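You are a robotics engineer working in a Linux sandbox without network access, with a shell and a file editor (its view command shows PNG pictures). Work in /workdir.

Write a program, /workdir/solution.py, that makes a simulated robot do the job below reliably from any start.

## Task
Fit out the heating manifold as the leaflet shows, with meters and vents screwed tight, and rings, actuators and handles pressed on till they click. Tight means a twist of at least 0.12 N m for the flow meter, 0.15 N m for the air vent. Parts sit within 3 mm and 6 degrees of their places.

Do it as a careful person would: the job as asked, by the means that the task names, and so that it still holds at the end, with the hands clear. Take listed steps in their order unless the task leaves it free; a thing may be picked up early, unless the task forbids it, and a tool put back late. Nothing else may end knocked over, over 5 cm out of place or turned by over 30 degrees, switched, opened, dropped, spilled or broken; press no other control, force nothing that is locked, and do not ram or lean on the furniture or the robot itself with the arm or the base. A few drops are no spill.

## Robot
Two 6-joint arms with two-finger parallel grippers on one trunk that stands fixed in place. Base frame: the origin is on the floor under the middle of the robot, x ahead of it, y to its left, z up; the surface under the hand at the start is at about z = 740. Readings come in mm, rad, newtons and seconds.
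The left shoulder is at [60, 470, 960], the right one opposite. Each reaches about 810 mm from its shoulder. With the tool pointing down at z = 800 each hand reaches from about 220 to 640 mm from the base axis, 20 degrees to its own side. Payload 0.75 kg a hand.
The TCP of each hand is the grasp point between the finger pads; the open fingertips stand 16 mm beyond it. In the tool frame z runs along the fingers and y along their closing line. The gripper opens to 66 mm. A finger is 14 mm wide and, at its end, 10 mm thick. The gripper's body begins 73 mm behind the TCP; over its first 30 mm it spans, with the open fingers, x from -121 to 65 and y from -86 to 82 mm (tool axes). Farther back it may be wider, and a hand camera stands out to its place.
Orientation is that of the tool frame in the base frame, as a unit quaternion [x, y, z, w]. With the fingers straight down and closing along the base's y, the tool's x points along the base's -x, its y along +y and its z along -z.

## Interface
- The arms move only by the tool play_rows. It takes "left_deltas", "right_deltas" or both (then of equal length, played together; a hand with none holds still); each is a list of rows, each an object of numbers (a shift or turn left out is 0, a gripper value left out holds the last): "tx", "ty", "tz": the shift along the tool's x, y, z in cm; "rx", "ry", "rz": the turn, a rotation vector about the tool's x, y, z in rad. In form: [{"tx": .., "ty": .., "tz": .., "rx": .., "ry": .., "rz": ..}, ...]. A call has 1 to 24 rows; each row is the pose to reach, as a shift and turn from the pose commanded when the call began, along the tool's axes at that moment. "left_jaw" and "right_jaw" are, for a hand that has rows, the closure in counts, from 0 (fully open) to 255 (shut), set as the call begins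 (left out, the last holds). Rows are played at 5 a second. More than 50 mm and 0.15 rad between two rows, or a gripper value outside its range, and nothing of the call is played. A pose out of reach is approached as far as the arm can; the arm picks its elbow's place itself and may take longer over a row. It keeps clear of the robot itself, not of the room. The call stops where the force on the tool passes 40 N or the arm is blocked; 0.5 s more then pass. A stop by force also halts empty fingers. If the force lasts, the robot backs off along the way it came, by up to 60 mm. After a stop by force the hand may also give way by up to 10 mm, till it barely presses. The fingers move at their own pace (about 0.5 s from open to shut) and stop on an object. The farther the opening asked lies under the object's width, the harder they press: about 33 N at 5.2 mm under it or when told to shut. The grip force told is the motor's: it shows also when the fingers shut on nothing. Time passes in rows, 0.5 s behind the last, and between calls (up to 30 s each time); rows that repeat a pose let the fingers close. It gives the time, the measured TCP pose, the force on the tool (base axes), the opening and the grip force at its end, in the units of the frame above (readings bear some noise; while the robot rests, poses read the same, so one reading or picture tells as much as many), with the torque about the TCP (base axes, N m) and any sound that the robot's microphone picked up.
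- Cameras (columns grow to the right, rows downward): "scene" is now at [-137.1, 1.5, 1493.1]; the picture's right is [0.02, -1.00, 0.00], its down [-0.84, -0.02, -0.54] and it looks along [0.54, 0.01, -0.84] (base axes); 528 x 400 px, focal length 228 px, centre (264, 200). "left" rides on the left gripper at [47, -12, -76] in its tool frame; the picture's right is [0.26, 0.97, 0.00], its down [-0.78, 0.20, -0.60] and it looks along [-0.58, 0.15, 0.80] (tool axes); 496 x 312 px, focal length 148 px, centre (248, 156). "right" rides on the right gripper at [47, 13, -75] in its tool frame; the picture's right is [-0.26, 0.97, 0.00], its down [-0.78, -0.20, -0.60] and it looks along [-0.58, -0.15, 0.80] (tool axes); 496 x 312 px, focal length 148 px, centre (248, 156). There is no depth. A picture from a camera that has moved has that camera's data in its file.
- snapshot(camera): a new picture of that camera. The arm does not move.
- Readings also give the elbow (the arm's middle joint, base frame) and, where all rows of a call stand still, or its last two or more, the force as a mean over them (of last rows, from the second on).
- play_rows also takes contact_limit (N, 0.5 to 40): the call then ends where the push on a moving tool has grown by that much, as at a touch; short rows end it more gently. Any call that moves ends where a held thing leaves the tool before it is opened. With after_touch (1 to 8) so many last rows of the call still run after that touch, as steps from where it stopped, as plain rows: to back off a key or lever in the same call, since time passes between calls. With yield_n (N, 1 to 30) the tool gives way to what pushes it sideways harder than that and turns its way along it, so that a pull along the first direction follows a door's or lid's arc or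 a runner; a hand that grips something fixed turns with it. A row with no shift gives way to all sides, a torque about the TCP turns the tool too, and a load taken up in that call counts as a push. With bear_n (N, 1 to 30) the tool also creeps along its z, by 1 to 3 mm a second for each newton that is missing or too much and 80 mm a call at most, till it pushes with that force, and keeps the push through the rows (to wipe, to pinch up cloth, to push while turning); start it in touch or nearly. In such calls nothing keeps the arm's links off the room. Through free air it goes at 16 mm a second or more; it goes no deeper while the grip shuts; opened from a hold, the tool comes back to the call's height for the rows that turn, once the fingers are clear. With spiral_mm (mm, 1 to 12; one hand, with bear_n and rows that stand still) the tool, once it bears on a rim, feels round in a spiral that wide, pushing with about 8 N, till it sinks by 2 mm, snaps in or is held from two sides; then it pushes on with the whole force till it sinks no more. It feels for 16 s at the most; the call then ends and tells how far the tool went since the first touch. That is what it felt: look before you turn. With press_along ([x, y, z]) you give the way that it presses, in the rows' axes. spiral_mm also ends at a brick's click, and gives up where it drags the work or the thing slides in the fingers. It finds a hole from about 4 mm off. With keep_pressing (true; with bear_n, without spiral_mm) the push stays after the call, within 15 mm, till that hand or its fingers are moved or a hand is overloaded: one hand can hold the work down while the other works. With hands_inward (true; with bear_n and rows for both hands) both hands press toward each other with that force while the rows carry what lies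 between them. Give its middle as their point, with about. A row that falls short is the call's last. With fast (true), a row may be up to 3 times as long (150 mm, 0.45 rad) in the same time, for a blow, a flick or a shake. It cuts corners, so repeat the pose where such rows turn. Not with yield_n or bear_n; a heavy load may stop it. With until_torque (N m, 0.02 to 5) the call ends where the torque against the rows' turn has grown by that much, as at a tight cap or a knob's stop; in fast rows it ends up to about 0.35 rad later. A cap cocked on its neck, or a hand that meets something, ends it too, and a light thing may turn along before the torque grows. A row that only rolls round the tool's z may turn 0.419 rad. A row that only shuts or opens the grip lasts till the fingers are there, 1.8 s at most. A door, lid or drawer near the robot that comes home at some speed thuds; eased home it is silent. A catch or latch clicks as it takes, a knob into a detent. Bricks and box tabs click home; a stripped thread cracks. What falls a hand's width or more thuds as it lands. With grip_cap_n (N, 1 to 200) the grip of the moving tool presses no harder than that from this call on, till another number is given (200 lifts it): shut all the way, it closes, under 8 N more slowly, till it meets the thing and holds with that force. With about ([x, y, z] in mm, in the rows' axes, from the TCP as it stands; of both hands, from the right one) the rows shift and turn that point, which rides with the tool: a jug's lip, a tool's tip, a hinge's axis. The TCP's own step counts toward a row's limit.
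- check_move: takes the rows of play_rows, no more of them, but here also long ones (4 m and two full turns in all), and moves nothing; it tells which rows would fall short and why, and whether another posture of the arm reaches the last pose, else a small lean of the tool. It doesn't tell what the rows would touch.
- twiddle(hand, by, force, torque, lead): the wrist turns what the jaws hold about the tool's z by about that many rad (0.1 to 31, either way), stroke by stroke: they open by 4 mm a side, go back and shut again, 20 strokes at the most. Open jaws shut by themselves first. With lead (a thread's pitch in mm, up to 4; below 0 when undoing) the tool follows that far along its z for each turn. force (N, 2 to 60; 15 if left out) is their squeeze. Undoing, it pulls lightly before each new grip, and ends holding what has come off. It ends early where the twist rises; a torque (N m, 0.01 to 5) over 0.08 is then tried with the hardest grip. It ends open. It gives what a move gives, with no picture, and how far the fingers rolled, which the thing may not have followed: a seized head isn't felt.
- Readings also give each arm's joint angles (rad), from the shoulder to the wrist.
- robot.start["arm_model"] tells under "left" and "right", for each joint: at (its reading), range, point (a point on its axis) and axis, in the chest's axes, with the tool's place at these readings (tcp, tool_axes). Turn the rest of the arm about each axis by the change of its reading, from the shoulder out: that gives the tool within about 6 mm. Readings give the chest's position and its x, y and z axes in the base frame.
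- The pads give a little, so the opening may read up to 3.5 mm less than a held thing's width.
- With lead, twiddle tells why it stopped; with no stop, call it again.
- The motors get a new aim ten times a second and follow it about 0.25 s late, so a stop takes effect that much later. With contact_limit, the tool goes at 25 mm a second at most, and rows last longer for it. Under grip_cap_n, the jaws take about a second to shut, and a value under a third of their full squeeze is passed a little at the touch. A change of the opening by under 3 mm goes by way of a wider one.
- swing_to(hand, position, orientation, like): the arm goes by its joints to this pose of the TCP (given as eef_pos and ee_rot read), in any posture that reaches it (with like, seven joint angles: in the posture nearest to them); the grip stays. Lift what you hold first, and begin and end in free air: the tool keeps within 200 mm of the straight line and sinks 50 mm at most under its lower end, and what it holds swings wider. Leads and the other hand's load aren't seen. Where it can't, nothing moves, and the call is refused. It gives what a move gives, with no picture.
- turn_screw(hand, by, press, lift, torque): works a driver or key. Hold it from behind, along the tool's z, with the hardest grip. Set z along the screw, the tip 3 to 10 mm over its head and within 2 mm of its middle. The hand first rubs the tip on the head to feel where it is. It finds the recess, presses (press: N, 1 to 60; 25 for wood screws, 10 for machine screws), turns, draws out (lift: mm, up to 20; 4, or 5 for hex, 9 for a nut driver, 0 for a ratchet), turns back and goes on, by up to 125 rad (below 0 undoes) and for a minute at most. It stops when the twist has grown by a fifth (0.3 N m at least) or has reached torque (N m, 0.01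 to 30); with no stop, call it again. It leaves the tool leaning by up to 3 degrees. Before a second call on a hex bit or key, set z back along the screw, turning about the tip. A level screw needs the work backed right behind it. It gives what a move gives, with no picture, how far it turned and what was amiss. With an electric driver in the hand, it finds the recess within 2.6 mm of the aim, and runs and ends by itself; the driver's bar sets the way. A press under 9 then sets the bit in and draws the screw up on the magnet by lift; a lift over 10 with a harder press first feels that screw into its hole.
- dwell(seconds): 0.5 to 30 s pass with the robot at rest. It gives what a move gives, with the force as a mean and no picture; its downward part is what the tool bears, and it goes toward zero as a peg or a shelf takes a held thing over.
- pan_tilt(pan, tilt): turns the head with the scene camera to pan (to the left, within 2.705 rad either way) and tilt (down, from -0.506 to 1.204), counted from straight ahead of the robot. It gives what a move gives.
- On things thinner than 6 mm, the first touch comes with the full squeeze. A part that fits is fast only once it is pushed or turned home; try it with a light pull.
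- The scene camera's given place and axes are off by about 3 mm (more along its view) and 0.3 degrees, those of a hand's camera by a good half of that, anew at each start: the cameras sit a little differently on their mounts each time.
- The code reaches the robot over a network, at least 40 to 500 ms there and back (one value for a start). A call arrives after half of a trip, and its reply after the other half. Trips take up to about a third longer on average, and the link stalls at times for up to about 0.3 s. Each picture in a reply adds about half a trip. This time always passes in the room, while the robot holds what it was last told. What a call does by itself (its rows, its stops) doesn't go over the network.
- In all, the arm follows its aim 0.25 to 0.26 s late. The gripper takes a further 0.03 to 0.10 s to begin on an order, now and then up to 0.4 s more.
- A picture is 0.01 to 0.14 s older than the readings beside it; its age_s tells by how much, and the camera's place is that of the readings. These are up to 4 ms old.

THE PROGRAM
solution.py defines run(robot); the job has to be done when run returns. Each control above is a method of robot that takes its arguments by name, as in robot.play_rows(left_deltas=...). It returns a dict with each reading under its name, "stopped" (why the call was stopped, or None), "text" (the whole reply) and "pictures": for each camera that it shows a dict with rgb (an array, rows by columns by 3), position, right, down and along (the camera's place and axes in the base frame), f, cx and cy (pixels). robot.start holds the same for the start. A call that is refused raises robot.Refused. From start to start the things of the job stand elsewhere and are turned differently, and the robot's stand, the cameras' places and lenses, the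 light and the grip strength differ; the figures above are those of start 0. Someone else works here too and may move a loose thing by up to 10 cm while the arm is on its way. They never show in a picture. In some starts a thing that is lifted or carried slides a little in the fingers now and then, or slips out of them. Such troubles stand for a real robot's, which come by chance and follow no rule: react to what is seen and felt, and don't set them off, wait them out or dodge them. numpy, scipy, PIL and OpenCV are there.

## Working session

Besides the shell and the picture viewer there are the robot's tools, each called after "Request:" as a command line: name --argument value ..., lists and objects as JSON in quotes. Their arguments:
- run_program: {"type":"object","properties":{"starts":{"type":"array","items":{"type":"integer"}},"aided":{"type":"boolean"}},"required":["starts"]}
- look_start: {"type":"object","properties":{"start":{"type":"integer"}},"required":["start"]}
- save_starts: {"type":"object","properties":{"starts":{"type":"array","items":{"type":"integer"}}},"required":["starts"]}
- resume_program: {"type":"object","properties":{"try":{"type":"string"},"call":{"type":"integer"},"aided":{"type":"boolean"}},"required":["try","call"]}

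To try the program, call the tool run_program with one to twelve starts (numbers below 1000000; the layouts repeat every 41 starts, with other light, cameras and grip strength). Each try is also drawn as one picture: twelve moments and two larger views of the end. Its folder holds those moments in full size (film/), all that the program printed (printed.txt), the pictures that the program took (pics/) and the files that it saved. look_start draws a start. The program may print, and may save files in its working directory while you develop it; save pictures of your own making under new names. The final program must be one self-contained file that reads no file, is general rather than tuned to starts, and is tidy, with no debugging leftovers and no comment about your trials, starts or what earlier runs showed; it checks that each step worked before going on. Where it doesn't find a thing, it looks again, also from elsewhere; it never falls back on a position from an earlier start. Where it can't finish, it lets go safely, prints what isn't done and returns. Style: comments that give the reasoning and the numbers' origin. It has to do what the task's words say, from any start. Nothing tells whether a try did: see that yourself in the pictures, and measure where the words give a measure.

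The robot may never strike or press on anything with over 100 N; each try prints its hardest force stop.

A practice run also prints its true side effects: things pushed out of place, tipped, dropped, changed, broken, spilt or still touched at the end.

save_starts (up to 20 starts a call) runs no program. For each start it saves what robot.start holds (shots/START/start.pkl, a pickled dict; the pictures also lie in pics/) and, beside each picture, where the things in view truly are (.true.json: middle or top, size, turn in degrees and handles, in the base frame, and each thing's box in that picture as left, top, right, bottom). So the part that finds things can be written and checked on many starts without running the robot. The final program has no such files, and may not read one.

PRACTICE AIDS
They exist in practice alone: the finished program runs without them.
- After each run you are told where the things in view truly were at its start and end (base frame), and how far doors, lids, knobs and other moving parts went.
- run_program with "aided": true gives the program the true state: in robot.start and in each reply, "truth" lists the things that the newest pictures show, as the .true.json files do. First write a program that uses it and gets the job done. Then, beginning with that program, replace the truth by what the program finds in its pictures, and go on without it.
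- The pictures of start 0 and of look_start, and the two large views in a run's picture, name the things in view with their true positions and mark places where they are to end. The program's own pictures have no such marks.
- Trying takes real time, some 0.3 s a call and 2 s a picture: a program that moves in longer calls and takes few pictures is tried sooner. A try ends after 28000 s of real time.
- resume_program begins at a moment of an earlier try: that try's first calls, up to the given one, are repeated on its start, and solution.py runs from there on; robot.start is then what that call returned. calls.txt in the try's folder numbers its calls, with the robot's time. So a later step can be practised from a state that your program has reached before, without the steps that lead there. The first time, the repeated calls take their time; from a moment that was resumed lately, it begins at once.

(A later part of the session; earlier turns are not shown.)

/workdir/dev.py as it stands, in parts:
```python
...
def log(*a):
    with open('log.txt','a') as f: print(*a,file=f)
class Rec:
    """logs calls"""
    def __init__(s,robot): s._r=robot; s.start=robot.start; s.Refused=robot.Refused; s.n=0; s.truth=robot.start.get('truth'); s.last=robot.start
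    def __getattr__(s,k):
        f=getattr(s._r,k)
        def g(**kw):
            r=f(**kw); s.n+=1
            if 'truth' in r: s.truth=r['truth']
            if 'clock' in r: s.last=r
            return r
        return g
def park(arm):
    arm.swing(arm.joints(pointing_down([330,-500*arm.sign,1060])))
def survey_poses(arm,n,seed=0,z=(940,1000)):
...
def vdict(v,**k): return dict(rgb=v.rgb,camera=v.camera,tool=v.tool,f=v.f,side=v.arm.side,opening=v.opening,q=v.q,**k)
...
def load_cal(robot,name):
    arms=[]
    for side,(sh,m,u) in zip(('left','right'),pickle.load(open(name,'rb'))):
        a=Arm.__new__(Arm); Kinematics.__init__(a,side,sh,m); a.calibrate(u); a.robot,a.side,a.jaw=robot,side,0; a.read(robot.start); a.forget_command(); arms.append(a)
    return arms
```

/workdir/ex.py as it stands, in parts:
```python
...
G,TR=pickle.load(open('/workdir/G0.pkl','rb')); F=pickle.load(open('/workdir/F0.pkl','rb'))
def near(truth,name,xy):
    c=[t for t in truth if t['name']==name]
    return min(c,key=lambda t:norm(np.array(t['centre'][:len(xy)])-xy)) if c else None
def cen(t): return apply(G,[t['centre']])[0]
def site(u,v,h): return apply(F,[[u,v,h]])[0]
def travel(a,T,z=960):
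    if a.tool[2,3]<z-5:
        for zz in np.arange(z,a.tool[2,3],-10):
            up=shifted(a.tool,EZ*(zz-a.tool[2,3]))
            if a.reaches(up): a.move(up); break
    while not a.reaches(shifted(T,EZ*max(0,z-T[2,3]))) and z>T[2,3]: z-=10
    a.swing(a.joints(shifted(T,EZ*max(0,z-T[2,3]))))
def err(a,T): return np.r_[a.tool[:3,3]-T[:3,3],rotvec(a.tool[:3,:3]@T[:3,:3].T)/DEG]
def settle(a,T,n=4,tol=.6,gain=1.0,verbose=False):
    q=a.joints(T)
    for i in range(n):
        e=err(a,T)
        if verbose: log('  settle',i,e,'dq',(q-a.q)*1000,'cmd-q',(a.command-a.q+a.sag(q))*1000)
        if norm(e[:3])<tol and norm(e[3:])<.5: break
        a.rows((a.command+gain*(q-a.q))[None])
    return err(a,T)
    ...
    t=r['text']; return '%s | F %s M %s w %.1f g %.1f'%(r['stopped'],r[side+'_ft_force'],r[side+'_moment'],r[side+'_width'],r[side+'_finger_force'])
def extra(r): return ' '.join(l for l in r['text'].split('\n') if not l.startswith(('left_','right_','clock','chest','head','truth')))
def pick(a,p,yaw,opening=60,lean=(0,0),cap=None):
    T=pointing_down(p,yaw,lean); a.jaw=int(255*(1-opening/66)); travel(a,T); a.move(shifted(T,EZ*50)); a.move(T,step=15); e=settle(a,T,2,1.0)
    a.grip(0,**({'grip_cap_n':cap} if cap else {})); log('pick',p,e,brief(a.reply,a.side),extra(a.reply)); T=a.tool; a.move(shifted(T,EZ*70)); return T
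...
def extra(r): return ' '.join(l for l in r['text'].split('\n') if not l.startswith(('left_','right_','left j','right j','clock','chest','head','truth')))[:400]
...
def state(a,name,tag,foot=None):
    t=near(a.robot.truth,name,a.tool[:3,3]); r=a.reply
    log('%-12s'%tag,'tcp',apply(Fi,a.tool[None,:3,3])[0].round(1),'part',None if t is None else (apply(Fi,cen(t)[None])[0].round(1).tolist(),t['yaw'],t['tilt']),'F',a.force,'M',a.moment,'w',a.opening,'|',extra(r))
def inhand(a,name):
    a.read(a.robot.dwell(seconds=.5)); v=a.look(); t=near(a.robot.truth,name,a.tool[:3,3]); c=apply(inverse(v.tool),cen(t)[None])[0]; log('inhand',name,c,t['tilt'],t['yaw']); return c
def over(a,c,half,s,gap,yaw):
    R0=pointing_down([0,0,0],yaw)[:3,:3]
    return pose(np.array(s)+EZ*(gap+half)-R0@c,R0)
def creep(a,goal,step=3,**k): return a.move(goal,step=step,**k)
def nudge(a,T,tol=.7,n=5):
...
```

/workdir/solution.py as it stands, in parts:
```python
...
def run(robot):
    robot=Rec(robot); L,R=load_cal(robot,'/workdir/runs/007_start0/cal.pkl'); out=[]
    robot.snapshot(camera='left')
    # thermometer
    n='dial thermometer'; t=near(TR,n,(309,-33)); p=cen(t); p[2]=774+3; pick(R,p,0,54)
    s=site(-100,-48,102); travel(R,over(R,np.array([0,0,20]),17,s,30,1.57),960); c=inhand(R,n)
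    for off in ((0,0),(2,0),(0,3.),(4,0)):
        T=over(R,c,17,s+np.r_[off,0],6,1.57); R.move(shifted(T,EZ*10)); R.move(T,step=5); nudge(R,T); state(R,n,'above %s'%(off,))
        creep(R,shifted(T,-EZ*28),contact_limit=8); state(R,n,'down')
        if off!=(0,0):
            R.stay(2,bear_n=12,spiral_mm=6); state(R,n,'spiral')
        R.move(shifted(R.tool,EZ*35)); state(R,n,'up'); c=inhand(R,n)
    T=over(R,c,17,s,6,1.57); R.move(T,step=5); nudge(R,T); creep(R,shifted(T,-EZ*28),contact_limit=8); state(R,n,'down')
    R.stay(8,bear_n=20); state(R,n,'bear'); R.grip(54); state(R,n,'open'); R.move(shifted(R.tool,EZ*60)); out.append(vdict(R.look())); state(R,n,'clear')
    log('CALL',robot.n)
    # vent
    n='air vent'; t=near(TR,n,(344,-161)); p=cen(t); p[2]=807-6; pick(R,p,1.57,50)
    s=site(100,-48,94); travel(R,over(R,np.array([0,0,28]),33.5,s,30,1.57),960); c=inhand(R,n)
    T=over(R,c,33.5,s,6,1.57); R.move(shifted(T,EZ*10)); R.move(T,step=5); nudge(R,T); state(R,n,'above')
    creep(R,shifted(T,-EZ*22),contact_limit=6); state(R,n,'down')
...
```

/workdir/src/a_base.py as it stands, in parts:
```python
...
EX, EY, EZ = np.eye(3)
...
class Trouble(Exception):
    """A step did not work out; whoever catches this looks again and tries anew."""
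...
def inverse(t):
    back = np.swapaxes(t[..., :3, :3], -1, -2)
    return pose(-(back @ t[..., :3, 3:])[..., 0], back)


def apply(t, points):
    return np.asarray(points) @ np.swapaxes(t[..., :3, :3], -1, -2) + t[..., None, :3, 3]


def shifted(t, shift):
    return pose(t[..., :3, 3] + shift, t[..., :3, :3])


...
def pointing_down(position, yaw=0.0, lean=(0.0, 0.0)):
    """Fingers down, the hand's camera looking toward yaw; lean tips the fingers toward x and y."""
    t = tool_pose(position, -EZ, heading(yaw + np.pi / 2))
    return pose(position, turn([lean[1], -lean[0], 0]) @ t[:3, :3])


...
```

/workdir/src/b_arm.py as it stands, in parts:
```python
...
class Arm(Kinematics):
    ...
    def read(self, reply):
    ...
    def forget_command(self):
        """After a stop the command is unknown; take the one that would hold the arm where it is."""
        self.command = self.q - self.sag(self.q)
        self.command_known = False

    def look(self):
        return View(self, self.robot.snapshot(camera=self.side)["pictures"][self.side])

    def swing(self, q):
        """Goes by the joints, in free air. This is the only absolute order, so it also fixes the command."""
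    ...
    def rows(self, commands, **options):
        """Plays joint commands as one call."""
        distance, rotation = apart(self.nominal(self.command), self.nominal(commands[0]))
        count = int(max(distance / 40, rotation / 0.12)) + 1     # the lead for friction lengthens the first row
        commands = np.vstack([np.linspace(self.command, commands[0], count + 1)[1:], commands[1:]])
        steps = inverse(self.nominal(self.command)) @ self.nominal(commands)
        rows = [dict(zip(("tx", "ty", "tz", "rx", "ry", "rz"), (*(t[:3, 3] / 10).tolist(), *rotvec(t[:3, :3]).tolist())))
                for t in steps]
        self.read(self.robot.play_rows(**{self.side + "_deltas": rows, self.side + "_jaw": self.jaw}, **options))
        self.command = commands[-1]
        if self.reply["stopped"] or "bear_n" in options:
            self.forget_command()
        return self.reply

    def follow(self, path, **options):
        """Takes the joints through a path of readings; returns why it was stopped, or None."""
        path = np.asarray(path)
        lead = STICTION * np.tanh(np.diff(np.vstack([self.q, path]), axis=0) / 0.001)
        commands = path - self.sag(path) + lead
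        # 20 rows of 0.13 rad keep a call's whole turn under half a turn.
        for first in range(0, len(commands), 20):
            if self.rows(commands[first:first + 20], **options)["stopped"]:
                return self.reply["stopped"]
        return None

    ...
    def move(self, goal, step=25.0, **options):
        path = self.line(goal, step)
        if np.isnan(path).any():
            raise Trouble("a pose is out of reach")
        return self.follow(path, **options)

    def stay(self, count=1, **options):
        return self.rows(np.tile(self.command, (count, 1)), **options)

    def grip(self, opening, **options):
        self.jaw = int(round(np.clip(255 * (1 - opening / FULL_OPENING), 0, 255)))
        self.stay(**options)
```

View /workdir/runs/013_start0/film.png

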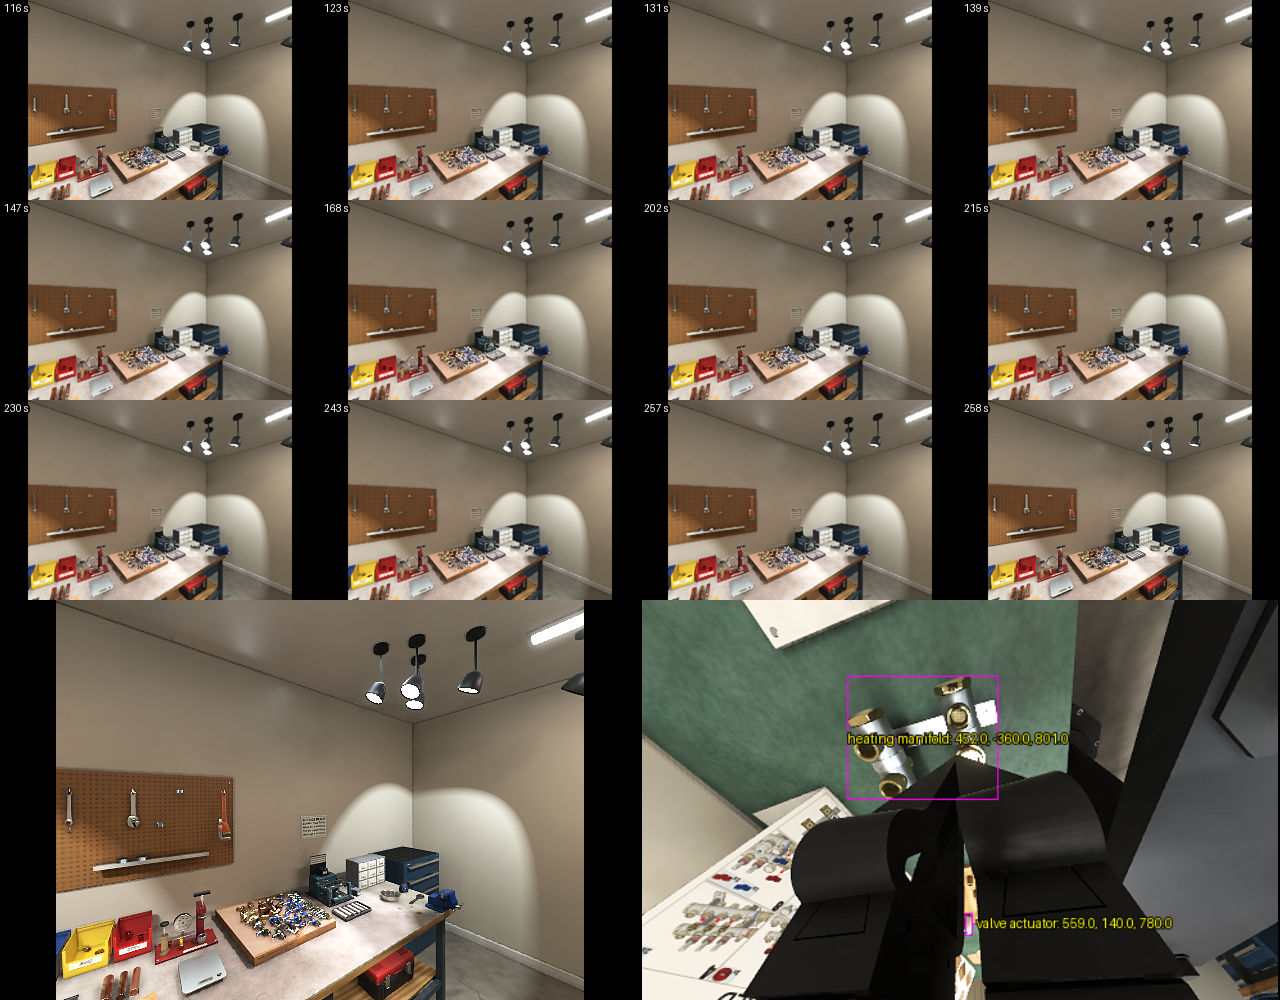

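```bash
cd /workdir; ls runs/013_start0/pics | tail -6; ls runs/013_start0/film | head -20
```

```text
183_right.json
183_right.png
190_right.json
190_right.png
203_right.json
203_right.png
00_116s.png
01_123s.png
02_131s.png
03_139s.png
04_147s.png
05_168s.png
06_202s.png
07_215s.png
08_230s.png
09_243s.png
10_257s.png
11_258s.png
```

```bash
cd /workdir; python - <<'E'
s=open('dev.py').read()
s=s.replace("""            if 'clock' in r: s.last=r
""","""            if 'clock' in r: s.last=r
            with open('calls.log','a') as fl:
                o={a:(len(b) if a.endswith('deltas') else b) for a,b in kw.items() if a not in('position','orientation','like')}
                print(s.n,r.get('clock'),k,o,*((r['left_width'],r['right_width'],r['left_eef_pos'],r['right_eef_pos'],r['left_ft_force'],r['right_ft_force'],extra(r)) if 'clock' in r else ()),file=fl)
""").replace("class Rec:","""def extra(r): return ' '.join(l for l in r['text'].split('\\n') if not l.startswith(('left_','right_','left j','right j','clock','chest','head','truth')))[:400]
class Rec:""")
open('dev.py','w').write(s)
s=open('src/b_arm.py').read()
s=s.replace('''        """Plays joint commands as one call."""
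''','''        """Plays joint commands as one call."""
''')
s=s.replace('''    def follow(self, path, **options):
        """Takes the joints through a path of readings; returns why it was stopped, or None."""
''','''    def follow(self, path, **options):
        """Takes the joints through a path of readings; returns why it was stopped, or None."""
        if not self.command_known:
            self.swing(self.q)
''')
open('src/b_arm.py','w').write(s)
s=open('solution.py').read()
s=s.replace("    robot.snapshot(camera='left')\n","    robot.snapshot(camera='left'); robot.pan_tilt(pan=-.45,tilt=.8)\n")
s=s.replace("((0,0),(2,0),(0,3.),(4,0))","((0,3),(4,0))").replace("creep(R,shifted(T,-EZ*28),contact_limit=8); state(R,n,'down')\n        if","creep(R,shifted(T,-EZ*10)); state(R,n,'down')\n        if")
s=s.replace("R.move(shifted(R.tool,EZ*35)); state(R,n,'up')","R.swing(R.q); state(R,n,'sync'); R.move(shifted(R.tool,EZ*35)); state(R,n,'up')")
open('solution.py','w').write(s)
s=open('ex.py').read()
s=s.replace("""def pick(a,p,yaw,opening=60,lean=(0,0),cap=None):""","""def pick(a,p,yaw,opening=60,lean=(0,0),cap=None):""").replace("e=settle(a,T,2,1.0)","nudge(a,T,1.0,3); e=err(a,T)")
open('ex.py','w').write(s)
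E
```

```text
(no output)
```

Request:
resume_program --try "007_start0" --call 101 --aided true

```text
start 0: the program crashed; ended at 199 s after 55 calls; force stops 0; side effects: none; picture: runs/014_start0/film.png
truly, at the start (base frame, mm): valve insert middle [364.0, 105.0, 769.0], turned 51.0 degrees; valve insert middle [621.0, 183.0, 755.0], turned -154.0 degrees; valve insert middle [571.0, 57.0, 769.0], turned -51.0 degrees; dial thermometer middle [499.0, 139.0, 771.0], turned 95.0 degrees; inlet cap middle [296.0, 119.0, 750.0], turned 94.0 degrees; dial thermometer middle [309.0, -33.0, 757.0], turned 104.0 degrees; inlet cap middle [423.0, -175.0, 750.0], turned 18.0 degrees; flow meter middle [359.0, 55.0, 790.0], turned 101.0 degrees; lock ring middle [403.0, 259.0, 746.0], turned -105.0 degrees; valve actuator middle [559.0, 140.0, 780.0], turned 136.0 degrees; flow meter middle [438.0, 90.0, 790.0], turned 116.0 degrees; lock ring middle [336.0, 255.0, 746.0], turned -111.0 degrees; valve actuator middle [501.0, 274.0, 766.0], turned 127.0 degrees; flow meter middle [537.0, -48.0, 790.0], turned -70.0 degrees; lock ring middle [541.0, -151.0, 746.0], turned 156.0 degrees; valve actuator middle [643.0, 130.0, 766.0], turned -13.0 degrees
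truly, at the end (base frame, mm): valve insert middle [364.0, 105.0, 769.0], turned 51.0 degrees; valve insert middle [621.0, 183.0, 755.0], turned -154.0 degrees; valve insert middle [571.0, 57.0, 769.0], turned -51.0 degrees; dial thermometer middle [499.0, 139.0, 771.0], turned 95.0 degrees; inlet cap middle [296.0, 119.0, 750.0], turned 94.0 degrees; dial thermometer middle [405.0, -292.0, 838.0], turned -166.0 degrees; inlet cap middle [423.0, -175.0, 750.0], turned 18.0 degrees; flow meter middle [359.0, 55.0, 790.0], turned 101.0 degrees; lock ring middle [403.0, 259.0, 746.0], turned -105.0 degrees; valve actuator middle [559.0, 140.0, 780.0], turned 136.0 degrees; flow meter middle [438.0, 90.0, 790.0], turned 116.0 degrees; lock ring middle [336.0, 255.0, 746.0], turned -111.0 degrees; valve actuator middle [501.0, 274.0, 766.0], turned 127.0 degrees; flow meter middle [537.0, -48.0, 790.0], turned -70.0 degrees; lock ring middle [541.0, -151.0, 746.0], turned 156.0 degrees; valve actuator middle [643.0, 130.0, 766.0], turned -13.0 degrees
truly, parts that move: brown site box right front ear turns from 90 (shut) to 0 (open) degrees: -0 at the start, -0 to -0 on the way, -0 at the end; brown site box right inner wall turns from 90 (shut) to 0 (open) degrees: 0 at the start, 0 to 0 on the way, 0 at the end; brown site box right wall top turns from 90 (shut) to 0 (open) degrees: 0 at the start, 0 to 0 on the way, 0 at the end
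Traceback (most recent call last):
  File "solution.py", line 22, in run
    T=over(R,c,33.5,s,6,1.57); R.move(shifted(T,EZ*10)); R.move(T,step=5); nudge(R,T); state(R,n,'above')
                               ~~~~~~^^^^^^^^^^^^^^^^^^
  File "/workdir/src/b_arm.py", line 236, in move
    raise Trouble("a pose is out of reach")
a_base.Trouble: a pose is out of reach
```

```bash
cd /workdir; cut -c1-420 runs/014_start0/log.txt; grep -n "swing_to" runs/014_start0/calls.log | head -8 | cut -c1-60;  grep -c . runs/014_start0/calls.log; grep -i "left the\|thud\|click" runs/014_start0/calls.log | cut -c1-400
```

```text
nudge 2 [-0.41  0.34  0.67 -0.03  0.05 -0.01]
pick [308.4  -31.07 777.  ] [-0.41  0.34  0.67 -0.03  0.05 -0.01] None | F [0.3, 1.5, 8.2] M [-0.09, 0.05, 0.05] w 37.4 g 33.3 
inhand dial thermometer [-1.17  0.52 19.22] 0 -166.0
nudge 2 [ 0.35  0.03  0.53  0.05 -0.07  0.08]
above (0, 3) tcp [-101.9  -47.1  144.8] part ([-102.6, -48.0, 126.0], -166.0, 0) F [ 1.3  0.7 -1.8] M [0.02 0.04 0.01] w 37.4 | 
down         tcp [-100.7  -47.4  135.9] part ([-101.6, -49.0, 117.0], -166.0, 0) F [ 0.  -1.3  5.5] M [-0.04  0.11  0.02] w 37.4 | 
spiral       tcp [-100.2  -47.8  117.3] part ([-100.6, -49.0, 98.0], -166.0, 0) F [-1.4 -1.1  0.5] M [ 0.   -0.03 -0.03] w 37.4 | the right tool went since the first touch: [-0.5, -0.5, -18.5] stopped in row 2 (right hand): it sank and bears again, or is held from two sides; the commanded pose is now the measured one
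sync         tcp [-99.8 -47.9 117.3] part ([-100.6, -49.0, 98.0], -166.0, 0) F [ 0.   0.3 -0.3] M [ 0.01  0.02 -0.01] w 37.4 | 
up           tcp [-99.4 -49.  151.9] part ([-99.6, -50.0, 133.0], -166.0, 0) F [ 0.2 -0.4 -1.7] M [ 0.03 -0.02  0.  ] w 37.4 | 
inhand dial thermometer [-1.23  0.72 19.28] 0 -166.0
nudge 1 [-0.15 -0.13 -0.82 -0.27  0.05  0.02]
above (4, 0) tcp [-98.6 -43.4 143.5] part ([-99.6, -45.0, 124.0], -166.0, 0) F [-0.6 -0.6 -2.3] M [0.01 0.03 0.  ] w 37.4 | 
down         tcp [-98.7 -43.7 138.1] part ([-99.6, -45.0, 119.0], -166.0, 0) F [-2.5 -0.2 12.8] M [-0.09  0.13 -0.06] w 37.4 | 
spiral       tcp [-99.5 -48.2 117.6] part ([-100.6, -49.0, 98.0], -166.0, 1) F [-0.9 -1.   1.3] M [-0.03 -0.04 -0.02] w 37.4 | the right tool went since the first touch: [-4.4, 0.5, -20.8] stopped in row 2 (right hand): it sank and bears again, or is held from two sides; the commanded pose is now the measured one
sync         tcp [-99.4 -48.6 117.5] part ([-100.6, -49.0, 98.0], -166.0, 1) F [ 0.2  0.4 -1.5] M [ 0.01 -0.07  0.02] w 37.4 | 
up           tcp [-99.3 -48.6 152.9] part ([-100.6, -49.0, 134.0], -166.0, 1) F [ 0.   0.2 -2.3] M [ 0.   -0.02  0.01] w 37.4 | 
inhand dial thermometer [-0.85  0.4  19.24] 1 -166.0
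nudge 4 [ 0.31 -0.   -0.53 -0.15  0.16 -0.27]
down         tcp [-99.6 -47.4 117.4] part ([-100.6, -49.0, 98.0], -166.0, 0) F [-0.8  0.1  6.2] M [0.04 0.05 0.01] w 37.4 | 
bear         tcp [-99.7 -47.  117. ] part ([-100.6, -48.0, 98.0], -166.0, 0) F [-5.1 -2.4 19.6] M [ 0.    0.24 -0.01] w 37.4 | 
open         tcp [-100.   -47.3  117.2] part ([-100.6, -48.0, 98.0], -166.0, 0) F [0.9 0.9 0. ] M [ 0.02 -0.03 -0.01] w 54.3 | 
clear        tcp [-99.7 -47.1 177.6] part ([-100.6, -48.0, 98.0], -166.0, 0) F [-0.4 -0.5 -1.4] M [0.   0.01 0.02] w 54.3 | 
CALL 44
nudge 1 [-0.63  0.2   0.07 -0.08  0.11  0.26]
pick [ 344.64 -158.72  801.  ] [-0.63  0.2   0.07 -0.08  0.11  0.26] None | F [0.7, 1.0, 4.0] M [0.06, 0.09, -0.01] w 30.2 g 32.9 
inhand air vent [-688.66   80.58  171.89] 0 -59.0
3:3 124.3 swing_to {'hand': 'right'} 65.9 66.0 [326.8, 500.9
12:12 138.1 swing_to {'hand': 'right'} 65.9 37.4 [326.8, 501
21:21 150.2 swing_to {'hand': 'right'} 65.9 37.4 [326.8, 501
30:30 166.8 swing_to {'hand': 'right'} 65.9 37.4 [326.7, 501
42:42 183.4 swing_to {'hand': 'right'} 65.9 54.3 [326.7, 501
46:46 187.6 swing_to {'hand': 'right'} 65.9 50.1 [326.7, 501
53:53 197.5 swing_to {'hand': 'right'} 65.9 0.1 [326.7, 501.
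55
52 195.5 play_rows {'right_deltas': 4, 'right_jaw': 255} 65.9 0.1 [326.7, 501.1, 1061.2] [345.8, -163.9, 876.3] [-1.1, 0.0, 0.1] [0.2, 0.4, 0.3] stopped in row 1 (right hand): the held thing left the tool; the commanded pose is now the measured one
```

```bash
cd /workdir; sed -n '49,54p' runs/014_start0/calls.log | cut -c1-330; python mont.py v/a.png 2 runs/014_start0/film/09* runs/014_start0/film/1* 2>&1 | tail -2; sed -n 1,12p mont.py
```

```text
49 192.1 play_rows {'right_deltas': 2, 'right_jaw': 61} 65.9 50.1 [326.7, 501.1, 1061.2] [343.6, -164.8, 800.6] [-0.4, -0.2, 0.5] [-0.3, 0.9, 0.4] 
50 193.3 play_rows {'right_deltas': 1, 'right_jaw': 255} 65.9 30.2 [326.7, 501.1, 1061.2] [343.8, -165.1, 800.5] [0.4, -0.1, 0.5] [0.7, 1.0, 4.0] 
51 194.6 play_rows {'right_deltas': 3, 'right_jaw': 255} 65.9 0.1 [326.7, 501.1, 1061.2] [344.3, -164.8, 871.1] [0.6, -0.2, 0.5] [-0.1, 0.3, -1.3] 
52 195.5 play_rows {'right_deltas': 4, 'right_jaw': 255} 65.9 0.1 [326.7, 501.1, 1061.2] [345.8, -163.9, 876.3] [-1.1, 0.0, 0.1] [0.2, 0.4, 0.3] stopped in row 1 (right hand): the held thing left the tool; the commanded pose is now the measured one
53 197.5 swing_to {'hand': 'right'} 65.9 0.1 [326.7, 501.1, 1061.2] [402.5, -491.2, 960.4] [-0.4, -0.6, 0.3] [2.9, 0.1, 0.8] 
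54 198.7 dwell {'seconds': 0.5} 65.9 0.1 [326.7, 501.1, 1061.2] [402.2, -491.2, 960.3] [0.3, 0.6, 0.1] [3.4, 0.7, -0.3] 
    fp = builtins.open(filename, "rb")
FileNotFoundError: [Errno 2] No such file or directory: '2'
import sys
from PIL import Image, ImageDraw
def mont(files,out,cols=2,scale=1.6,rot=False,crop=None):
    ims=[]
    for f in files:
        im=Image.open(f).convert('RGB')
        if crop: im=im.crop(crop)
        if rot: im=im.rotate(180)
        im=im.resize((int(im.width*scale),int(im.height*scale)),Image.LANCZOS)
        d=ImageDraw.Draw(im); d.rectangle((0,0,110,12),fill=(0,0,0)); d.text((2,0),f.split('/')[-1][:-4],fill=(255,255,0))
        ims.append(im)
    w=max(i.width for i in ims);h=max(i.height for i in ims)
```

```bash
cd /workdir; cat > solution.py <<'E'
import sys; sys.path.insert(0,'/workdir')
from ex import *
import traceback
def run(robot):
    robot=Rec(robot); L,R=load_cal(robot,'/workdir/runs/007_start0/cal.pkl'); out=[]
    robot.snapshot(camera='left'); robot.pan_tilt(pan=-.45,tilt=.8)
    n='air vent'; t=near(TR,n,(344,-161)); p=cen(t); p[2]=801; T=pointing_down(p,1.57); R.jaw=60; travel(R,T,900); R.look()
    for z in (801,801,801,795,795,790,790,785,785,806,806,801,801):
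        R.move(shifted(T,EZ*70)); R.look(); t=near(robot.truth,n,(344,-161)); 
        if t['tilt']>3: log('fell',t); break
        p=cen(t); p[2]=z; T=pointing_down(p,1.57); R.move(T,step=15); nudge(R,T,1.0,3); R.grip(0); w=[R.opening]; v=R.look(); Tg=R.tool; c=[]
        for h in (8,25,70,25,8):
            R.move(shifted(Tg,EZ*h)); w.append(R.opening); t=near(robot.truth,n,(344,-161)); c.append((apply(inverse(R.tool),cen(t)[None])[0].round().tolist(),t['tilt']))
        R.move(Tg); R.grip(50); log(z,w,c)
E
```

```text
(no output)
```

Request:
resume_program --try "007_start0" --call 101 --aided true

```text
start 0: the program ran to its end; ended at 308 s after 171 calls; force stops 0; side effects: none; picture: runs/015_start0/film.png
truly, at the start (base frame, mm): valve insert middle [364.0, 105.0, 769.0], turned 51.0 degrees; valve insert middle [621.0, 183.0, 755.0], turned -154.0 degrees; valve insert middle [571.0, 57.0, 769.0], turned -51.0 degrees; dial thermometer middle [499.0, 139.0, 771.0], turned 95.0 degrees; inlet cap middle [296.0, 119.0, 750.0], turned 94.0 degrees; dial thermometer middle [309.0, -33.0, 757.0], turned 104.0 degrees; inlet cap middle [423.0, -175.0, 750.0], turned 18.0 degrees; flow meter middle [359.0, 55.0, 790.0], turned 101.0 degrees; lock ring middle [403.0, 259.0, 746.0], turned -105.0 degrees; valve actuator middle [559.0, 140.0, 780.0], turned 136.0 degrees; flow meter middle [438.0, 90.0, 790.0], turned 116.0 degrees; lock ring middle [336.0, 255.0, 746.0], turned -111.0 degrees; valve actuator middle [501.0, 274.0, 766.0], turned 127.0 degrees; flow meter middle [537.0, -48.0, 790.0], turned -70.0 degrees; lock ring middle [541.0, -151.0, 746.0], turned 156.0 degrees; valve actuator middle [643.0, 130.0, 766.0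], turned -13.0 degrees
truly, at the end (base frame, mm): valve insert middle [364.0, 105.0, 769.0], turned 51.0 degrees; valve insert middle [621.0, 183.0, 755.0], turned -154.0 degrees; valve insert middle [571.0, 57.0, 769.0], turned -51.0 degrees; dial thermometer middle [499.0, 139.0, 771.0], turned 95.0 degrees; inlet cap middle [296.0, 119.0, 750.0], turned 94.0 degrees; dial thermometer middle [309.0, -33.0, 757.0], turned 104.0 degrees; inlet cap middle [423.0, -175.0, 750.0], turned 18.0 degrees; flow meter middle [359.0, 55.0, 790.0], turned 101.0 degrees; lock ring middle [403.0, 259.0, 746.0], turned -105.0 degrees; valve actuator middle [559.0, 140.0, 780.0], turned 136.0 degrees; flow meter middle [438.0, 90.0, 790.0], turned 116.0 degrees; lock ring middle [336.0, 255.0, 746.0], turned -111.0 degrees; valve actuator middle [501.0, 274.0, 766.0], turned 127.0 degrees; flow meter middle [537.0, -48.0, 790.0], turned -70.0 degrees; lock ring middle [541.0, -151.0, 746.0], turned 156.0 degrees; valve actuator middle [643.0, 130.0, 766.0], turned -13.0 degrees
```

```bash
cd /workdir; grep -v nudge runs/015_start0/log.txt | cut -c1-300; grep -i "left the\|thud\|click" runs/015_start0/calls.log | cut -c1-300
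```

```text
801 [30.2, 30.2, 30.2, 30.2, 30.2, 30.2] [([-0.0, 0.0, 28.0], 2), ([0.0, 0.0, 28.0], 2), ([-1.0, -0.0, 28.0], 2), ([0.0, -0.0, 28.0], 2), ([-1.0, -0.0, 28.0], 2)]
801 [30.0, 30.0, 30.0, 30.0, 30.0, 30.0] [([0.0, 0.0, 28.0], 0), ([0.0, 1.0, 28.0], 0), ([-0.0, 1.0, 28.0], 0), ([0.0, 2.0, 29.0], 0), ([0.0, 0.0, 29.0], 0)]
801 [29.9, 29.9, 29.9, 29.9, 29.9, 29.9] [([0.0, -0.0, 27.0], 2), ([-0.0, -0.0, 28.0], 2), ([-0.0, -0.0, 27.0], 2), ([0.0, 1.0, 27.0], 2), ([-1.0, 1.0, 27.0], 2)]
795 [29.7, 29.7, 29.7, 29.7, 29.7, 29.7] [([0.0, 0.0, 22.0], 1), ([-0.0, 1.0, 22.0], 1), ([1.0, 1.0, 23.0], 1), ([0.0, 0.0, 22.0], 1), ([1.0, 0.0, 22.0], 1)]
795 [29.6, 29.6, 29.6, 29.6, 29.6, 29.6] [([-0.0, 0.0, 21.0], 2), ([-0.0, 1.0, 21.0], 2), ([-1.0, -0.0, 21.0], 2), ([-1.0, 0.0, 22.0], 2), ([-1.0, 0.0, 21.0], 2)]
790 [30.1, 30.1, 30.1, 30.1, 30.1, 30.1] [([-0.0, -0.0, 15.0], 1), ([0.0, 0.0, 16.0], 1), ([0.0, 1.0, 16.0], 1), ([-0.0, 0.0, 16.0], 1), ([-0.0, 0.0, 16.0], 1)]
790 [30.0, 30.0, 30.0, 30.0, 30.0, 30.0] [([-0.0, 0.0, 16.0], 2), ([-0.0, 0.0, 17.0], 1), ([-1.0, 0.0, 17.0], 1), ([-0.0, 1.0, 17.0], 1), ([-1.0, 0.0, 16.0], 2)]
785 [30.3, 30.3, 30.3, 30.3, 30.3, 30.3] [([-0.0, 0.0, 12.0], 2), ([-0.0, 0.0, 12.0], 1), ([0.0, 0.0, 12.0], 1), ([-1.0, 1.0, 12.0], 2), ([0.0, 1.0, 12.0], 1)]
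785 [30.2, 30.2, 30.2, 30.2, 30.2, 30.2] [([1.0, 0.0, 12.0], 1), ([0.0, 0.0, 12.0], 1), ([0.0, 1.0, 12.0], 1), ([0.0, 0.0, 12.0], 1), ([1.0, 1.0, 12.0], 1)]
806 [29.5, 29.5, 29.5, 29.5, 29.5, 29.5] [([-0.0, 1.0, 33.0], 1), ([0.0, 1.0, 33.0], 1), ([-1.0, 1.0, 33.0], 1), ([-0.0, 1.0, 33.0], 0), ([0.0, 0.0, 32.0], 1)]
806 [30.0, 30.0, 30.0, 30.0, 30.0, 30.0] [([-1.0, 1.0, 32.0], 1), ([-1.0, -0.0, 32.0], 1), ([-0.0, 0.0, 32.0], 1), ([-1.0, 1.0, 32.0], 1), ([-0.0, 0.0, 32.0], 1)]
801 [29.9, 29.9, 30.1, 30.1, 30.1, 30.1] [([-1.0, 1.0, 26.0], 1), ([-0.0, 1.0, 26.0], 2), ([-1.0, 0.0, 26.0], 2), ([-1.0, -0.0, 27.0], 2), ([-0.0, 0.0, 27.0], 1)]
801 [29.7, 29.7, 29.7, 29.6, 29.6, 29.6] [([-0.0, 0.0, 27.0], 0), ([-0.0, 1.0, 27.0], 0), ([-1.0, 1.0, 28.0], 0), ([-1.0, 1.0, 29.0], 0), ([-0.0, 0.0, 28.0], 0)]
```

```bash
cd /workdir; cat >> ex.py <<'E'
def get(a,name,xy,dz,yaw,opening,lean=(0,0)):
    for k in range(4):
        a.jaw=int(255*(1-opening/66)); travel(a,pointing_down([*xy,880],yaw,lean),900); a.look(); t=near(a.robot.truth,name,xy); p=cen(t); xy=p[:2]; p[2]=t['foot_top_z'][1]+dz
        if t['tilt']>5 and t['tilt']<175: raise Trouble('fell %s'%t)
        T=pointing_down(p,yaw,lean); a.move(shifted(T,-T[:3,2]*40)); a.move(T,step=15); nudge(a,T,1.,3); a.grip(0); T=a.tool; a.move(shifted(T,EZ*40)); a.stay()
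        if a.opening>5: return T
        log('slipped',name)
    raise Trouble('no grip')
def carry(a,T,z):
    for k in range(3):
        try: travel(a,T,z); return
        except Trouble as e: log(e); raise
def transfer(L,R,name,xy,dz,opening,yaw=-1.57,spot=(287,-45),lean=(0,0),lean2=(0,0),yaw2=-1.57):
    t=near(TR,name,xy); T=get(L,name,xy,dz,yaw,opening,lean); T2=pointing_down([*spot,T[2,3]-(t['foot_top_z'][0]-740)],yaw2,lean2)
    travel(L,T2,900); L.move(shifted(T2,EZ*10)); L.move(shifted(T2,-EZ*1),step=3); L.grip(opening); L.move(shifted(L.tool,EZ*70)); park(L); L.look()
def seat(R,n,half,s,yaw,first,bear,spiral,z=960):
    travel(R,over(R,np.array([0,0,half]),half,s,30,yaw),z); c=inhand(R,n)
    T=over(R,c,half,s,5,yaw); R.move(shifted(T,EZ*10)); R.move(T,step=5); nudge(R,T); state(R,n,'above')
    creep(R,shifted(T,-EZ*(5+first))); state(R,n,'down')
    if spiral: R.stay(2,bear_n=bear,spiral_mm=spiral); state(R,n,'spiral')
    return c
def leave(R,n,w,out):
    R.swing(R.q); R.grip(w); R.move(shifted(R.tool,EZ*60)); out.append(vdict(R.look(),tag=n)); state(R,n,'clear'); log('CALL',R.robot.n)
E
cat > solution.py <<'E'
import sys; sys.path.insert(0,'/workdir')
from ex import *
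import traceback
def run(robot):
    robot=Rec(robot); L,R=load_cal(robot,'/workdir/runs/007_start0/cal.pkl'); out=[]
    robot.snapshot(camera='left'); robot.pan_tilt(pan=-.45,tilt=.8)
    def twiddle(n,lead,torque,k=3):
        for i in range(k):
            t0=R.reply['clock']; R.read(robot.twiddle(hand='right',by=6.3,force=25,torque=torque,lead=lead)); R.forget_command(); R.jaw=int(255*(1-R.opening/66)); state(R,n,'twiddle'); log(R.reply['clock']-t0,R.q)
    def a():
        n='dial thermometer'; get(R,n,(309,-33),3,0,54); seat(R,n,17,site(-100,48,122),1.57,4,12,5); leave(R,n,54,out)
    def b():
        n='blue wing handle'; get(R,n,(386,-20),2,132*DEG,40); seat(R,n,10.5,site(-153,-48,101),1.578+np.pi*0,4,20,4); R.stay(8,bear_n=25); state(R,n,'bear'); leave(R,n,40,out)
    def c():
        n='air vent'; get(R,n,(344,-161),-6,1.57,50); seat(R,n,33.5,site(100,-48,94),1.57,4,10,4); R.swing(R.q); twiddle(n,1.5,.2); leave(R,n,50,out); park(R)
    def d():
        n='flow meter'; transfer(L,R,n,(359,55),-20,40); get(R,n,(287,-45),-31,1.57,40); seat(R,n,36,site(0,48,114),1.57,4,10,4,980); R.swing(R.q); twiddle(n,1.5,.16); leave(R,n,40,out)
    def e():
        n='lock ring'; get(R,n,(541,-151),4,1.57,45); seat(R,n,6.5,site(0,48,175),0,45,20,4,980); R.stay(8,bear_n=25); state(R,n,'bear'); leave(R,n,45,out); park(R)
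    def f():
        n='valve insert'; transfer(L,R,n,(364,105),-4,40); get(R,n,(287,-45),-2,1.57,40); seat(R,n,15.5,site(0,-48,94),1.57,4,15,4,980); R.stay(8,bear_n=25); state(R,n,'bear'); leave(R,n,40,out); park(R)
    def g():
        n='valve actuator'; transfer(L,R,n,(501,274),-8,60,yaw=0); get(R,n,(287,-45),-8,1.57,60); seat(R,n,26,site(0,-48,105),0,8,20,4,990); R.stay(8,bear_n=28); state(R,n,'bear'); leave(R,n,60,out); park(R)
    for fn in (a,b,c,d,e,f,g):
        try: log('==',fn.__name__); fn()
        except Exception:
            log(traceback.format_exc()[-400:])
            for x in (L,R):
                try: x.jaw=0; x.swing(x.q); x.stay(); travel(x,x.tool,1000); park(x)
                except Exception: pass
    pickle.dump(out,open('views.pkl','wb'))
E
```

```text
(no output)
```

Request:
resume_program --try "007_start0" --call 101 --aided true

```text
start 0: the program ran to its end; ended at 584 s after 226 calls; force stops 0; side effects: none; picture: runs/016_start0/film.png
truly, at the start (base frame, mm): valve insert middle [364.0, 105.0, 769.0], turned 51.0 degrees; valve insert middle [621.0, 183.0, 755.0], turned -154.0 degrees; valve insert middle [571.0, 57.0, 769.0], turned -51.0 degrees; dial thermometer middle [499.0, 139.0, 771.0], turned 95.0 degrees; inlet cap middle [296.0, 119.0, 750.0], turned 94.0 degrees; dial thermometer middle [309.0, -33.0, 757.0], turned 104.0 degrees; inlet cap middle [423.0, -175.0, 750.0], turned 18.0 degrees; flow meter middle [359.0, 55.0, 790.0], turned 101.0 degrees; lock ring middle [403.0, 259.0, 746.0], turned -105.0 degrees; valve actuator middle [559.0, 140.0, 780.0], turned 136.0 degrees; flow meter middle [438.0, 90.0, 790.0], turned 116.0 degrees; lock ring middle [336.0, 255.0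, 746.0], turned -111.0 degrees; valve actuator middle [501.0, 274.0, 766.0], turned 127.0 degrees; flow meter middle [537.0, -48.0, 790.0], turned -70.0 degrees; lock ring middle [541.0, -151.0, 746.0], turned 156.0 degrees; valve actuator middle [643.0, 130.0, 766.0], turned -13.0 degrees
truly, at the end (base frame, mm): valve insert middle [621.0, 183.0, 755.0], turned -154.0 degrees; valve insert middle [571.0, 57.0, 769.0], turned -51.0 degrees; dial thermometer middle [499.0, 139.0, 771.0], turned 95.0 degrees; inlet cap middle [296.0, 119.0, 750.0], turned 94.0 degrees; dial thermometer middle [500.0, -292.0, 858.0], turned -166.0 degrees; inlet cap middle [423.0, -175.0, 750.0], turned 18.0 degrees; lock ring middle [403.0, 259.0, 746.0], turned -105.0 degrees; valve actuator middle [559.0, 140.0, 780.0], turned 136.0 degrees; flow meter middle [438.0, 90.0, 790.0], turned 116.0 degrees; lock ring middle [336.0, 255.0, 746.0], turned -111.0 degrees; valve actuator middle [404.0, -392.0, 852.0], turned -46.0 degrees; flow meter middle [537.0, -48.0, 790.0], turned -70.0 degrees; valve actuator middle [643.0, 130.0, 766.0], turned -13.0 degrees; air vent middle [329.0, 197.0, 787.0], turned -59.0 degrees; red wing handle middle [320.0, 44.0, 764.0], turned 86.0 degrees; air vent middle [404.0, -492.0, 858.0], turned 111.0 degrees
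truly, parts that move: brown site box right front ear turns from 90 (shut) to 0 (open) degrees: -0 at the start, -0 to -0 on the way, -0 at the end; brown site box right inner wall turns from 90 (shut) to 0 (open) degrees: 0 at the start, 0 to 0 on the way, 0 at the end; brown site box right wall top turns from 90 (shut) to 0 (open) degrees: 0 at the start, 0 to 0 on the way, 0 at the end; brown site box right outer wall turns from 90 (shut) to 0 (open) degrees: 0 at the start, 0 to 0 on the way, 0 at the end
```

```bash
cd /workdir; grep -v nudge runs/016_start0/log.txt | cut -c1-480 | sed 's/the commanded pose is now the measured one/CMD=MEAS/; s/the right tool went since the first touch/went/'; grep -i "left the\|thud\|click" runs/016_start0/calls.log | cut -c1-20,150-400
```

```text
== a
inhand dial thermometer [-0.01  1.   19.59] 0 -166.0
above        tcp [-99.7  49.5 163.8] part ([-99.9, 48.0, 144.0], -166.0, 0) F [ 3.3  0.9 -0.6] M [-0.03  0.   -0.01] w 37.5 | 
down         tcp [-100.4   48.4  155.2] part ([-100.9, 47.0, 135.0], -166.0, 0) F [-0.4  0.9  1. ] M [ 0.01  0.03 -0.04] w 37.5 | 
spiral       tcp [-100.1   47.3  138.1] part ([-100.9, 47.0, 118.0], -166.0, 2) F [8.2 2.3 7.5] M [-0.02  0.01  0.03] w 37.5 | went: [-1.0, -0.1, 0.1]
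clear        tcp [-99.6  46.9 198.6] part ([-100.9, 47.0, 118.0], -166.0, 0) F [ 0.1  0.2 -2. ] M [-0.01  0.02  0.02] w 54.2 | 
CALL 29
== b
inhand blue wing handle [-0.33  0.61 11.95] 1 -91.0
above        tcp [-153.2  -47.5  129.2] part ([-153.6, -48.1, 118.0], -91.0, 0) F [ 0.5 -0.4 -1.8] M [-0.07 -0.03 -0.01] w 12.7 | 
down         tcp [-152.4  -47.1  121.5] part ([-152.6, -48.1, 110.0], -91.0, 0) F [-0.7  0.7  5. ] M [0.   0.07 0.03] w 12.7 | 
spiral       tcp [-153.5  -48.1  112.1] part ([-153.6, -49.1, 101.0], -91.0, 0) F [-1.4 -0.3  2.3] M [ 0.07 -0.08 -0.01] w 12.7 | went: [-0.7, 0.7, -9.1] heard: snap stopped in row 2 (right hand): it sank and bears again, or is held from two sides; CMD=MEAS
bear         tcp [-158.1  -47.6  108.3] part ([-158.6, -49.2, 97.0], -91.0, 3) F [-10.   -3.5  23.7] M [-0.33  0.34 -0.08] w 12.7 | 
clear        tcp [-153.1  -48.9  170.9] part None F [-0.4  0.4 -1.2] M [ 0.   -0.01  0.03] w 39.5 | 
CALL 56
== c
inhand air vent [-689.69   81.2   171.34] 0 -59.0
                     ~~~~^^^^^^^^^^^^^^^^^^^^^^^^^^^^^^^^^^^^^^^
  File "/workdir/ex.py", line 76, in seat
                              ~~~~~~^^^^^^^^^^^^^^^^^^
  File "/workdir/src/b_arm.py", line 236, in move
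    raise Trouble("a pose is out of reach")
a_base.Trouble: a pose is out of reach

== d
inhand flow meter [-2.83  0.9   2.26] 0 101.0
above        tcp [  2.7  48.5 157.2] part ([0.1, 47.3, 154.0], 101.0, 0) F [ 0.2 -0.2  0.3] M [-0.02  0.02  0.07] w 18.5 | 
down         tcp [  2.   48.9 150. ] part ([-0.9, 47.3, 147.0], 101.0, 1) F [0.2 1.1 1.4] M [0.03 0.04 0.06] w 18.5 | 
spiral       tcp [  1.5  48.6 141.8] part ([-0.9, 47.3, 141.0], 101.0, 0) F [8.4 6.  6.2] M [-0.06  0.6  -0.06] w 18.6 | went: [-0.2, 0.0, -1.6]
twiddle      tcp [ -0.9  48.3 135.2] part ([-0.9, 47.3, 139.0], 60.0, 0) F [ 0.9 -0.2 -0.2] M [-0.03  0.01  0.03] w 29.9 | fingers rolled: 6.301 strokes: 5
35.39999999999998 [0.17 0.43 1.6  0.02 1.12 0.2 ]
twiddle      tcp [ -0.5  48.  130.8] part ([-0.9, 47.3, 137.0], 60.0, 0) F [ 1.   0.5 -0.3] M [ 0.   -0.03  0.  ] w 35.1 | fingers rolled: 6.301 strokes: 4
27.399999999999977 [0.16 0.43 1.61 0.03 1.1  0.19]
twiddle      tcp [  1.   48.1 128.1] part ([-0.9, 47.3, 136.0], 86.0, 0) F [ 0.  -0.3 -0.3] M [0.04 0.   0.02] w 55.0 | fingers rolled: 5.794 strokes: 6 stopped: the twist at the wrist rose to the torque asked for
60.400000000000034 [ 0.16  0.44  1.61  0.01  1.11 -1.86]
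clear        tcp [  0.8  48.  186.8] part ([-0.9, 47.3, 136.0], 86.0, 0) F [ 0.2 -0.2 -1.8] M [ 0.03 -0.04  0.03] w 40.2 | 
CALL 123
== e
inhand lock ring [ 0.64  0.27 10.4 ] 1 60.0
above        tcp [  0.1  48.4 196.3] part ([0.1, 48.3, 186.0], 60.0, 1) F [-0.3 -0.1  1.7] M [-0.05  0.04 -0.01] w 28.4 | 
down         tcp [ -0.4  47.7 146.7] part ([-0.9, 47.3, 136.0], 60.0, 0) F [ 0.5 -0.2  1.4] M [ 0.01  0.04 -0.02] w 28.4 | 
spiral       tcp [ -0.7  47.3 138.2] part ([-0.9, 47.3, 128.0], 60.0, 0) F [0.  0.  2.5] M [-0.01  0.02 -0.05] w 28.4 | went: [-0.7, 0.2, -0.8] heard: snap stopped in row 2 (right hand): it sank and bears again, or is held from two sides; CMD=MEAS
bear         tcp [ -0.4  48.  137.7] part ([-0.9, 47.3, 128.0], 60.0, 0) F [-11.9  -2.4  25.9] M [-0.18  0.28  0.  ] w 28.4 | 
clear        tcp [ -0.4  47.  199.5] part ([-0.9, 47.3, 128.0], 60.0, 0) F [-1.   0.6 -1.7] M [ 0.02 -0.03  0.  ] w 45.2 | 
CALL 146
== f
inhand valve insert [-0.38  0.18 13.47] 0 51.0
above        tcp [ -0.  -48.3 126.9] part ([0.4, -49.7, 113.0], 51.0, 0) F [-2.3 -0.5 -0.9] M [-0.02 -0.02  0.  ] w 21.5 | 
down         tcp [ -0.6 -47.6 119. ] part ([-0.6, -48.7, 106.0], 50.0, 0) F [1.2 3.1 0.8] M [ 0.04  0.02 -0.05] w 21.5 | 
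spiral       tcp [ -0.2 -47.8 110.5] part ([-0.6, -48.7, 97.0], 51.0, 1) F [0.6 4.2 9.8] M [ 0.07  0.03 -0.07] w 21.5 | went: [-0.2, -0.2, 0.2]
bear         tcp [ -0.1 -47.5 110.4] part ([-0.6, -48.7, 97.0], 51.0, 1) F [-2.7  4.5 23. ] M [-0.01  0.33 -0.01] w 21.5 | 
clear        tcp [ -0.3 -47.5 171.4] part ([-0.6, -48.7, 96.0], 51.0, 0) F [-0.2  0.  -1.6] M [0.02 0.02 0.  ] w 40.7 | 
CALL 184
== g
inhand valve actuator [ 2.37  0.9  23.4 ] 0 -46.0
above        tcp [  0.7 -45.3 158.4] part ([0.4, -47.7, 135.0], -46.0, 0) F [0.6 0.  0.3] M [0.01 0.05 0.02] w 37.9 | 
down         tcp [  0.9 -46.2 145.7] part ([0.4, -48.7, 122.0], -46.0, 0) F [0.6 0.5 0.9] M [-0.01  0.01  0.02] w 37.9 | 
spiral       tcp [ -0.4 -46.2 135.7] part ([-0.6, -48.7, 112.0], -46.0, 0) F [-0.3  1.3  2.5] M [ 0.07 -0.12 -0.05] w 37.9 | went: [-0.2, 0.5, -0.8] heard: snap stopped in row 2 (right hand): it sank and bears again, or is held from two sides; CMD=MEAS
bear         tcp [ -0.3 -45.7 135.4] part ([-0.6, -48.7, 112.0], -46.0, 0) F [-12.9  -3.2  25.9] M [-0.16  0.   -0.02] w 37.9 | 
clear        tcp [ -0.1 -47.4 195.6] part ([-0.6, -48.7, 112.0], -46.0, 0) F [ 0.7 -0.1 -1.5] M [ 0.03  0.02 -0.01] w 60.1 | 
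CALL 225
```

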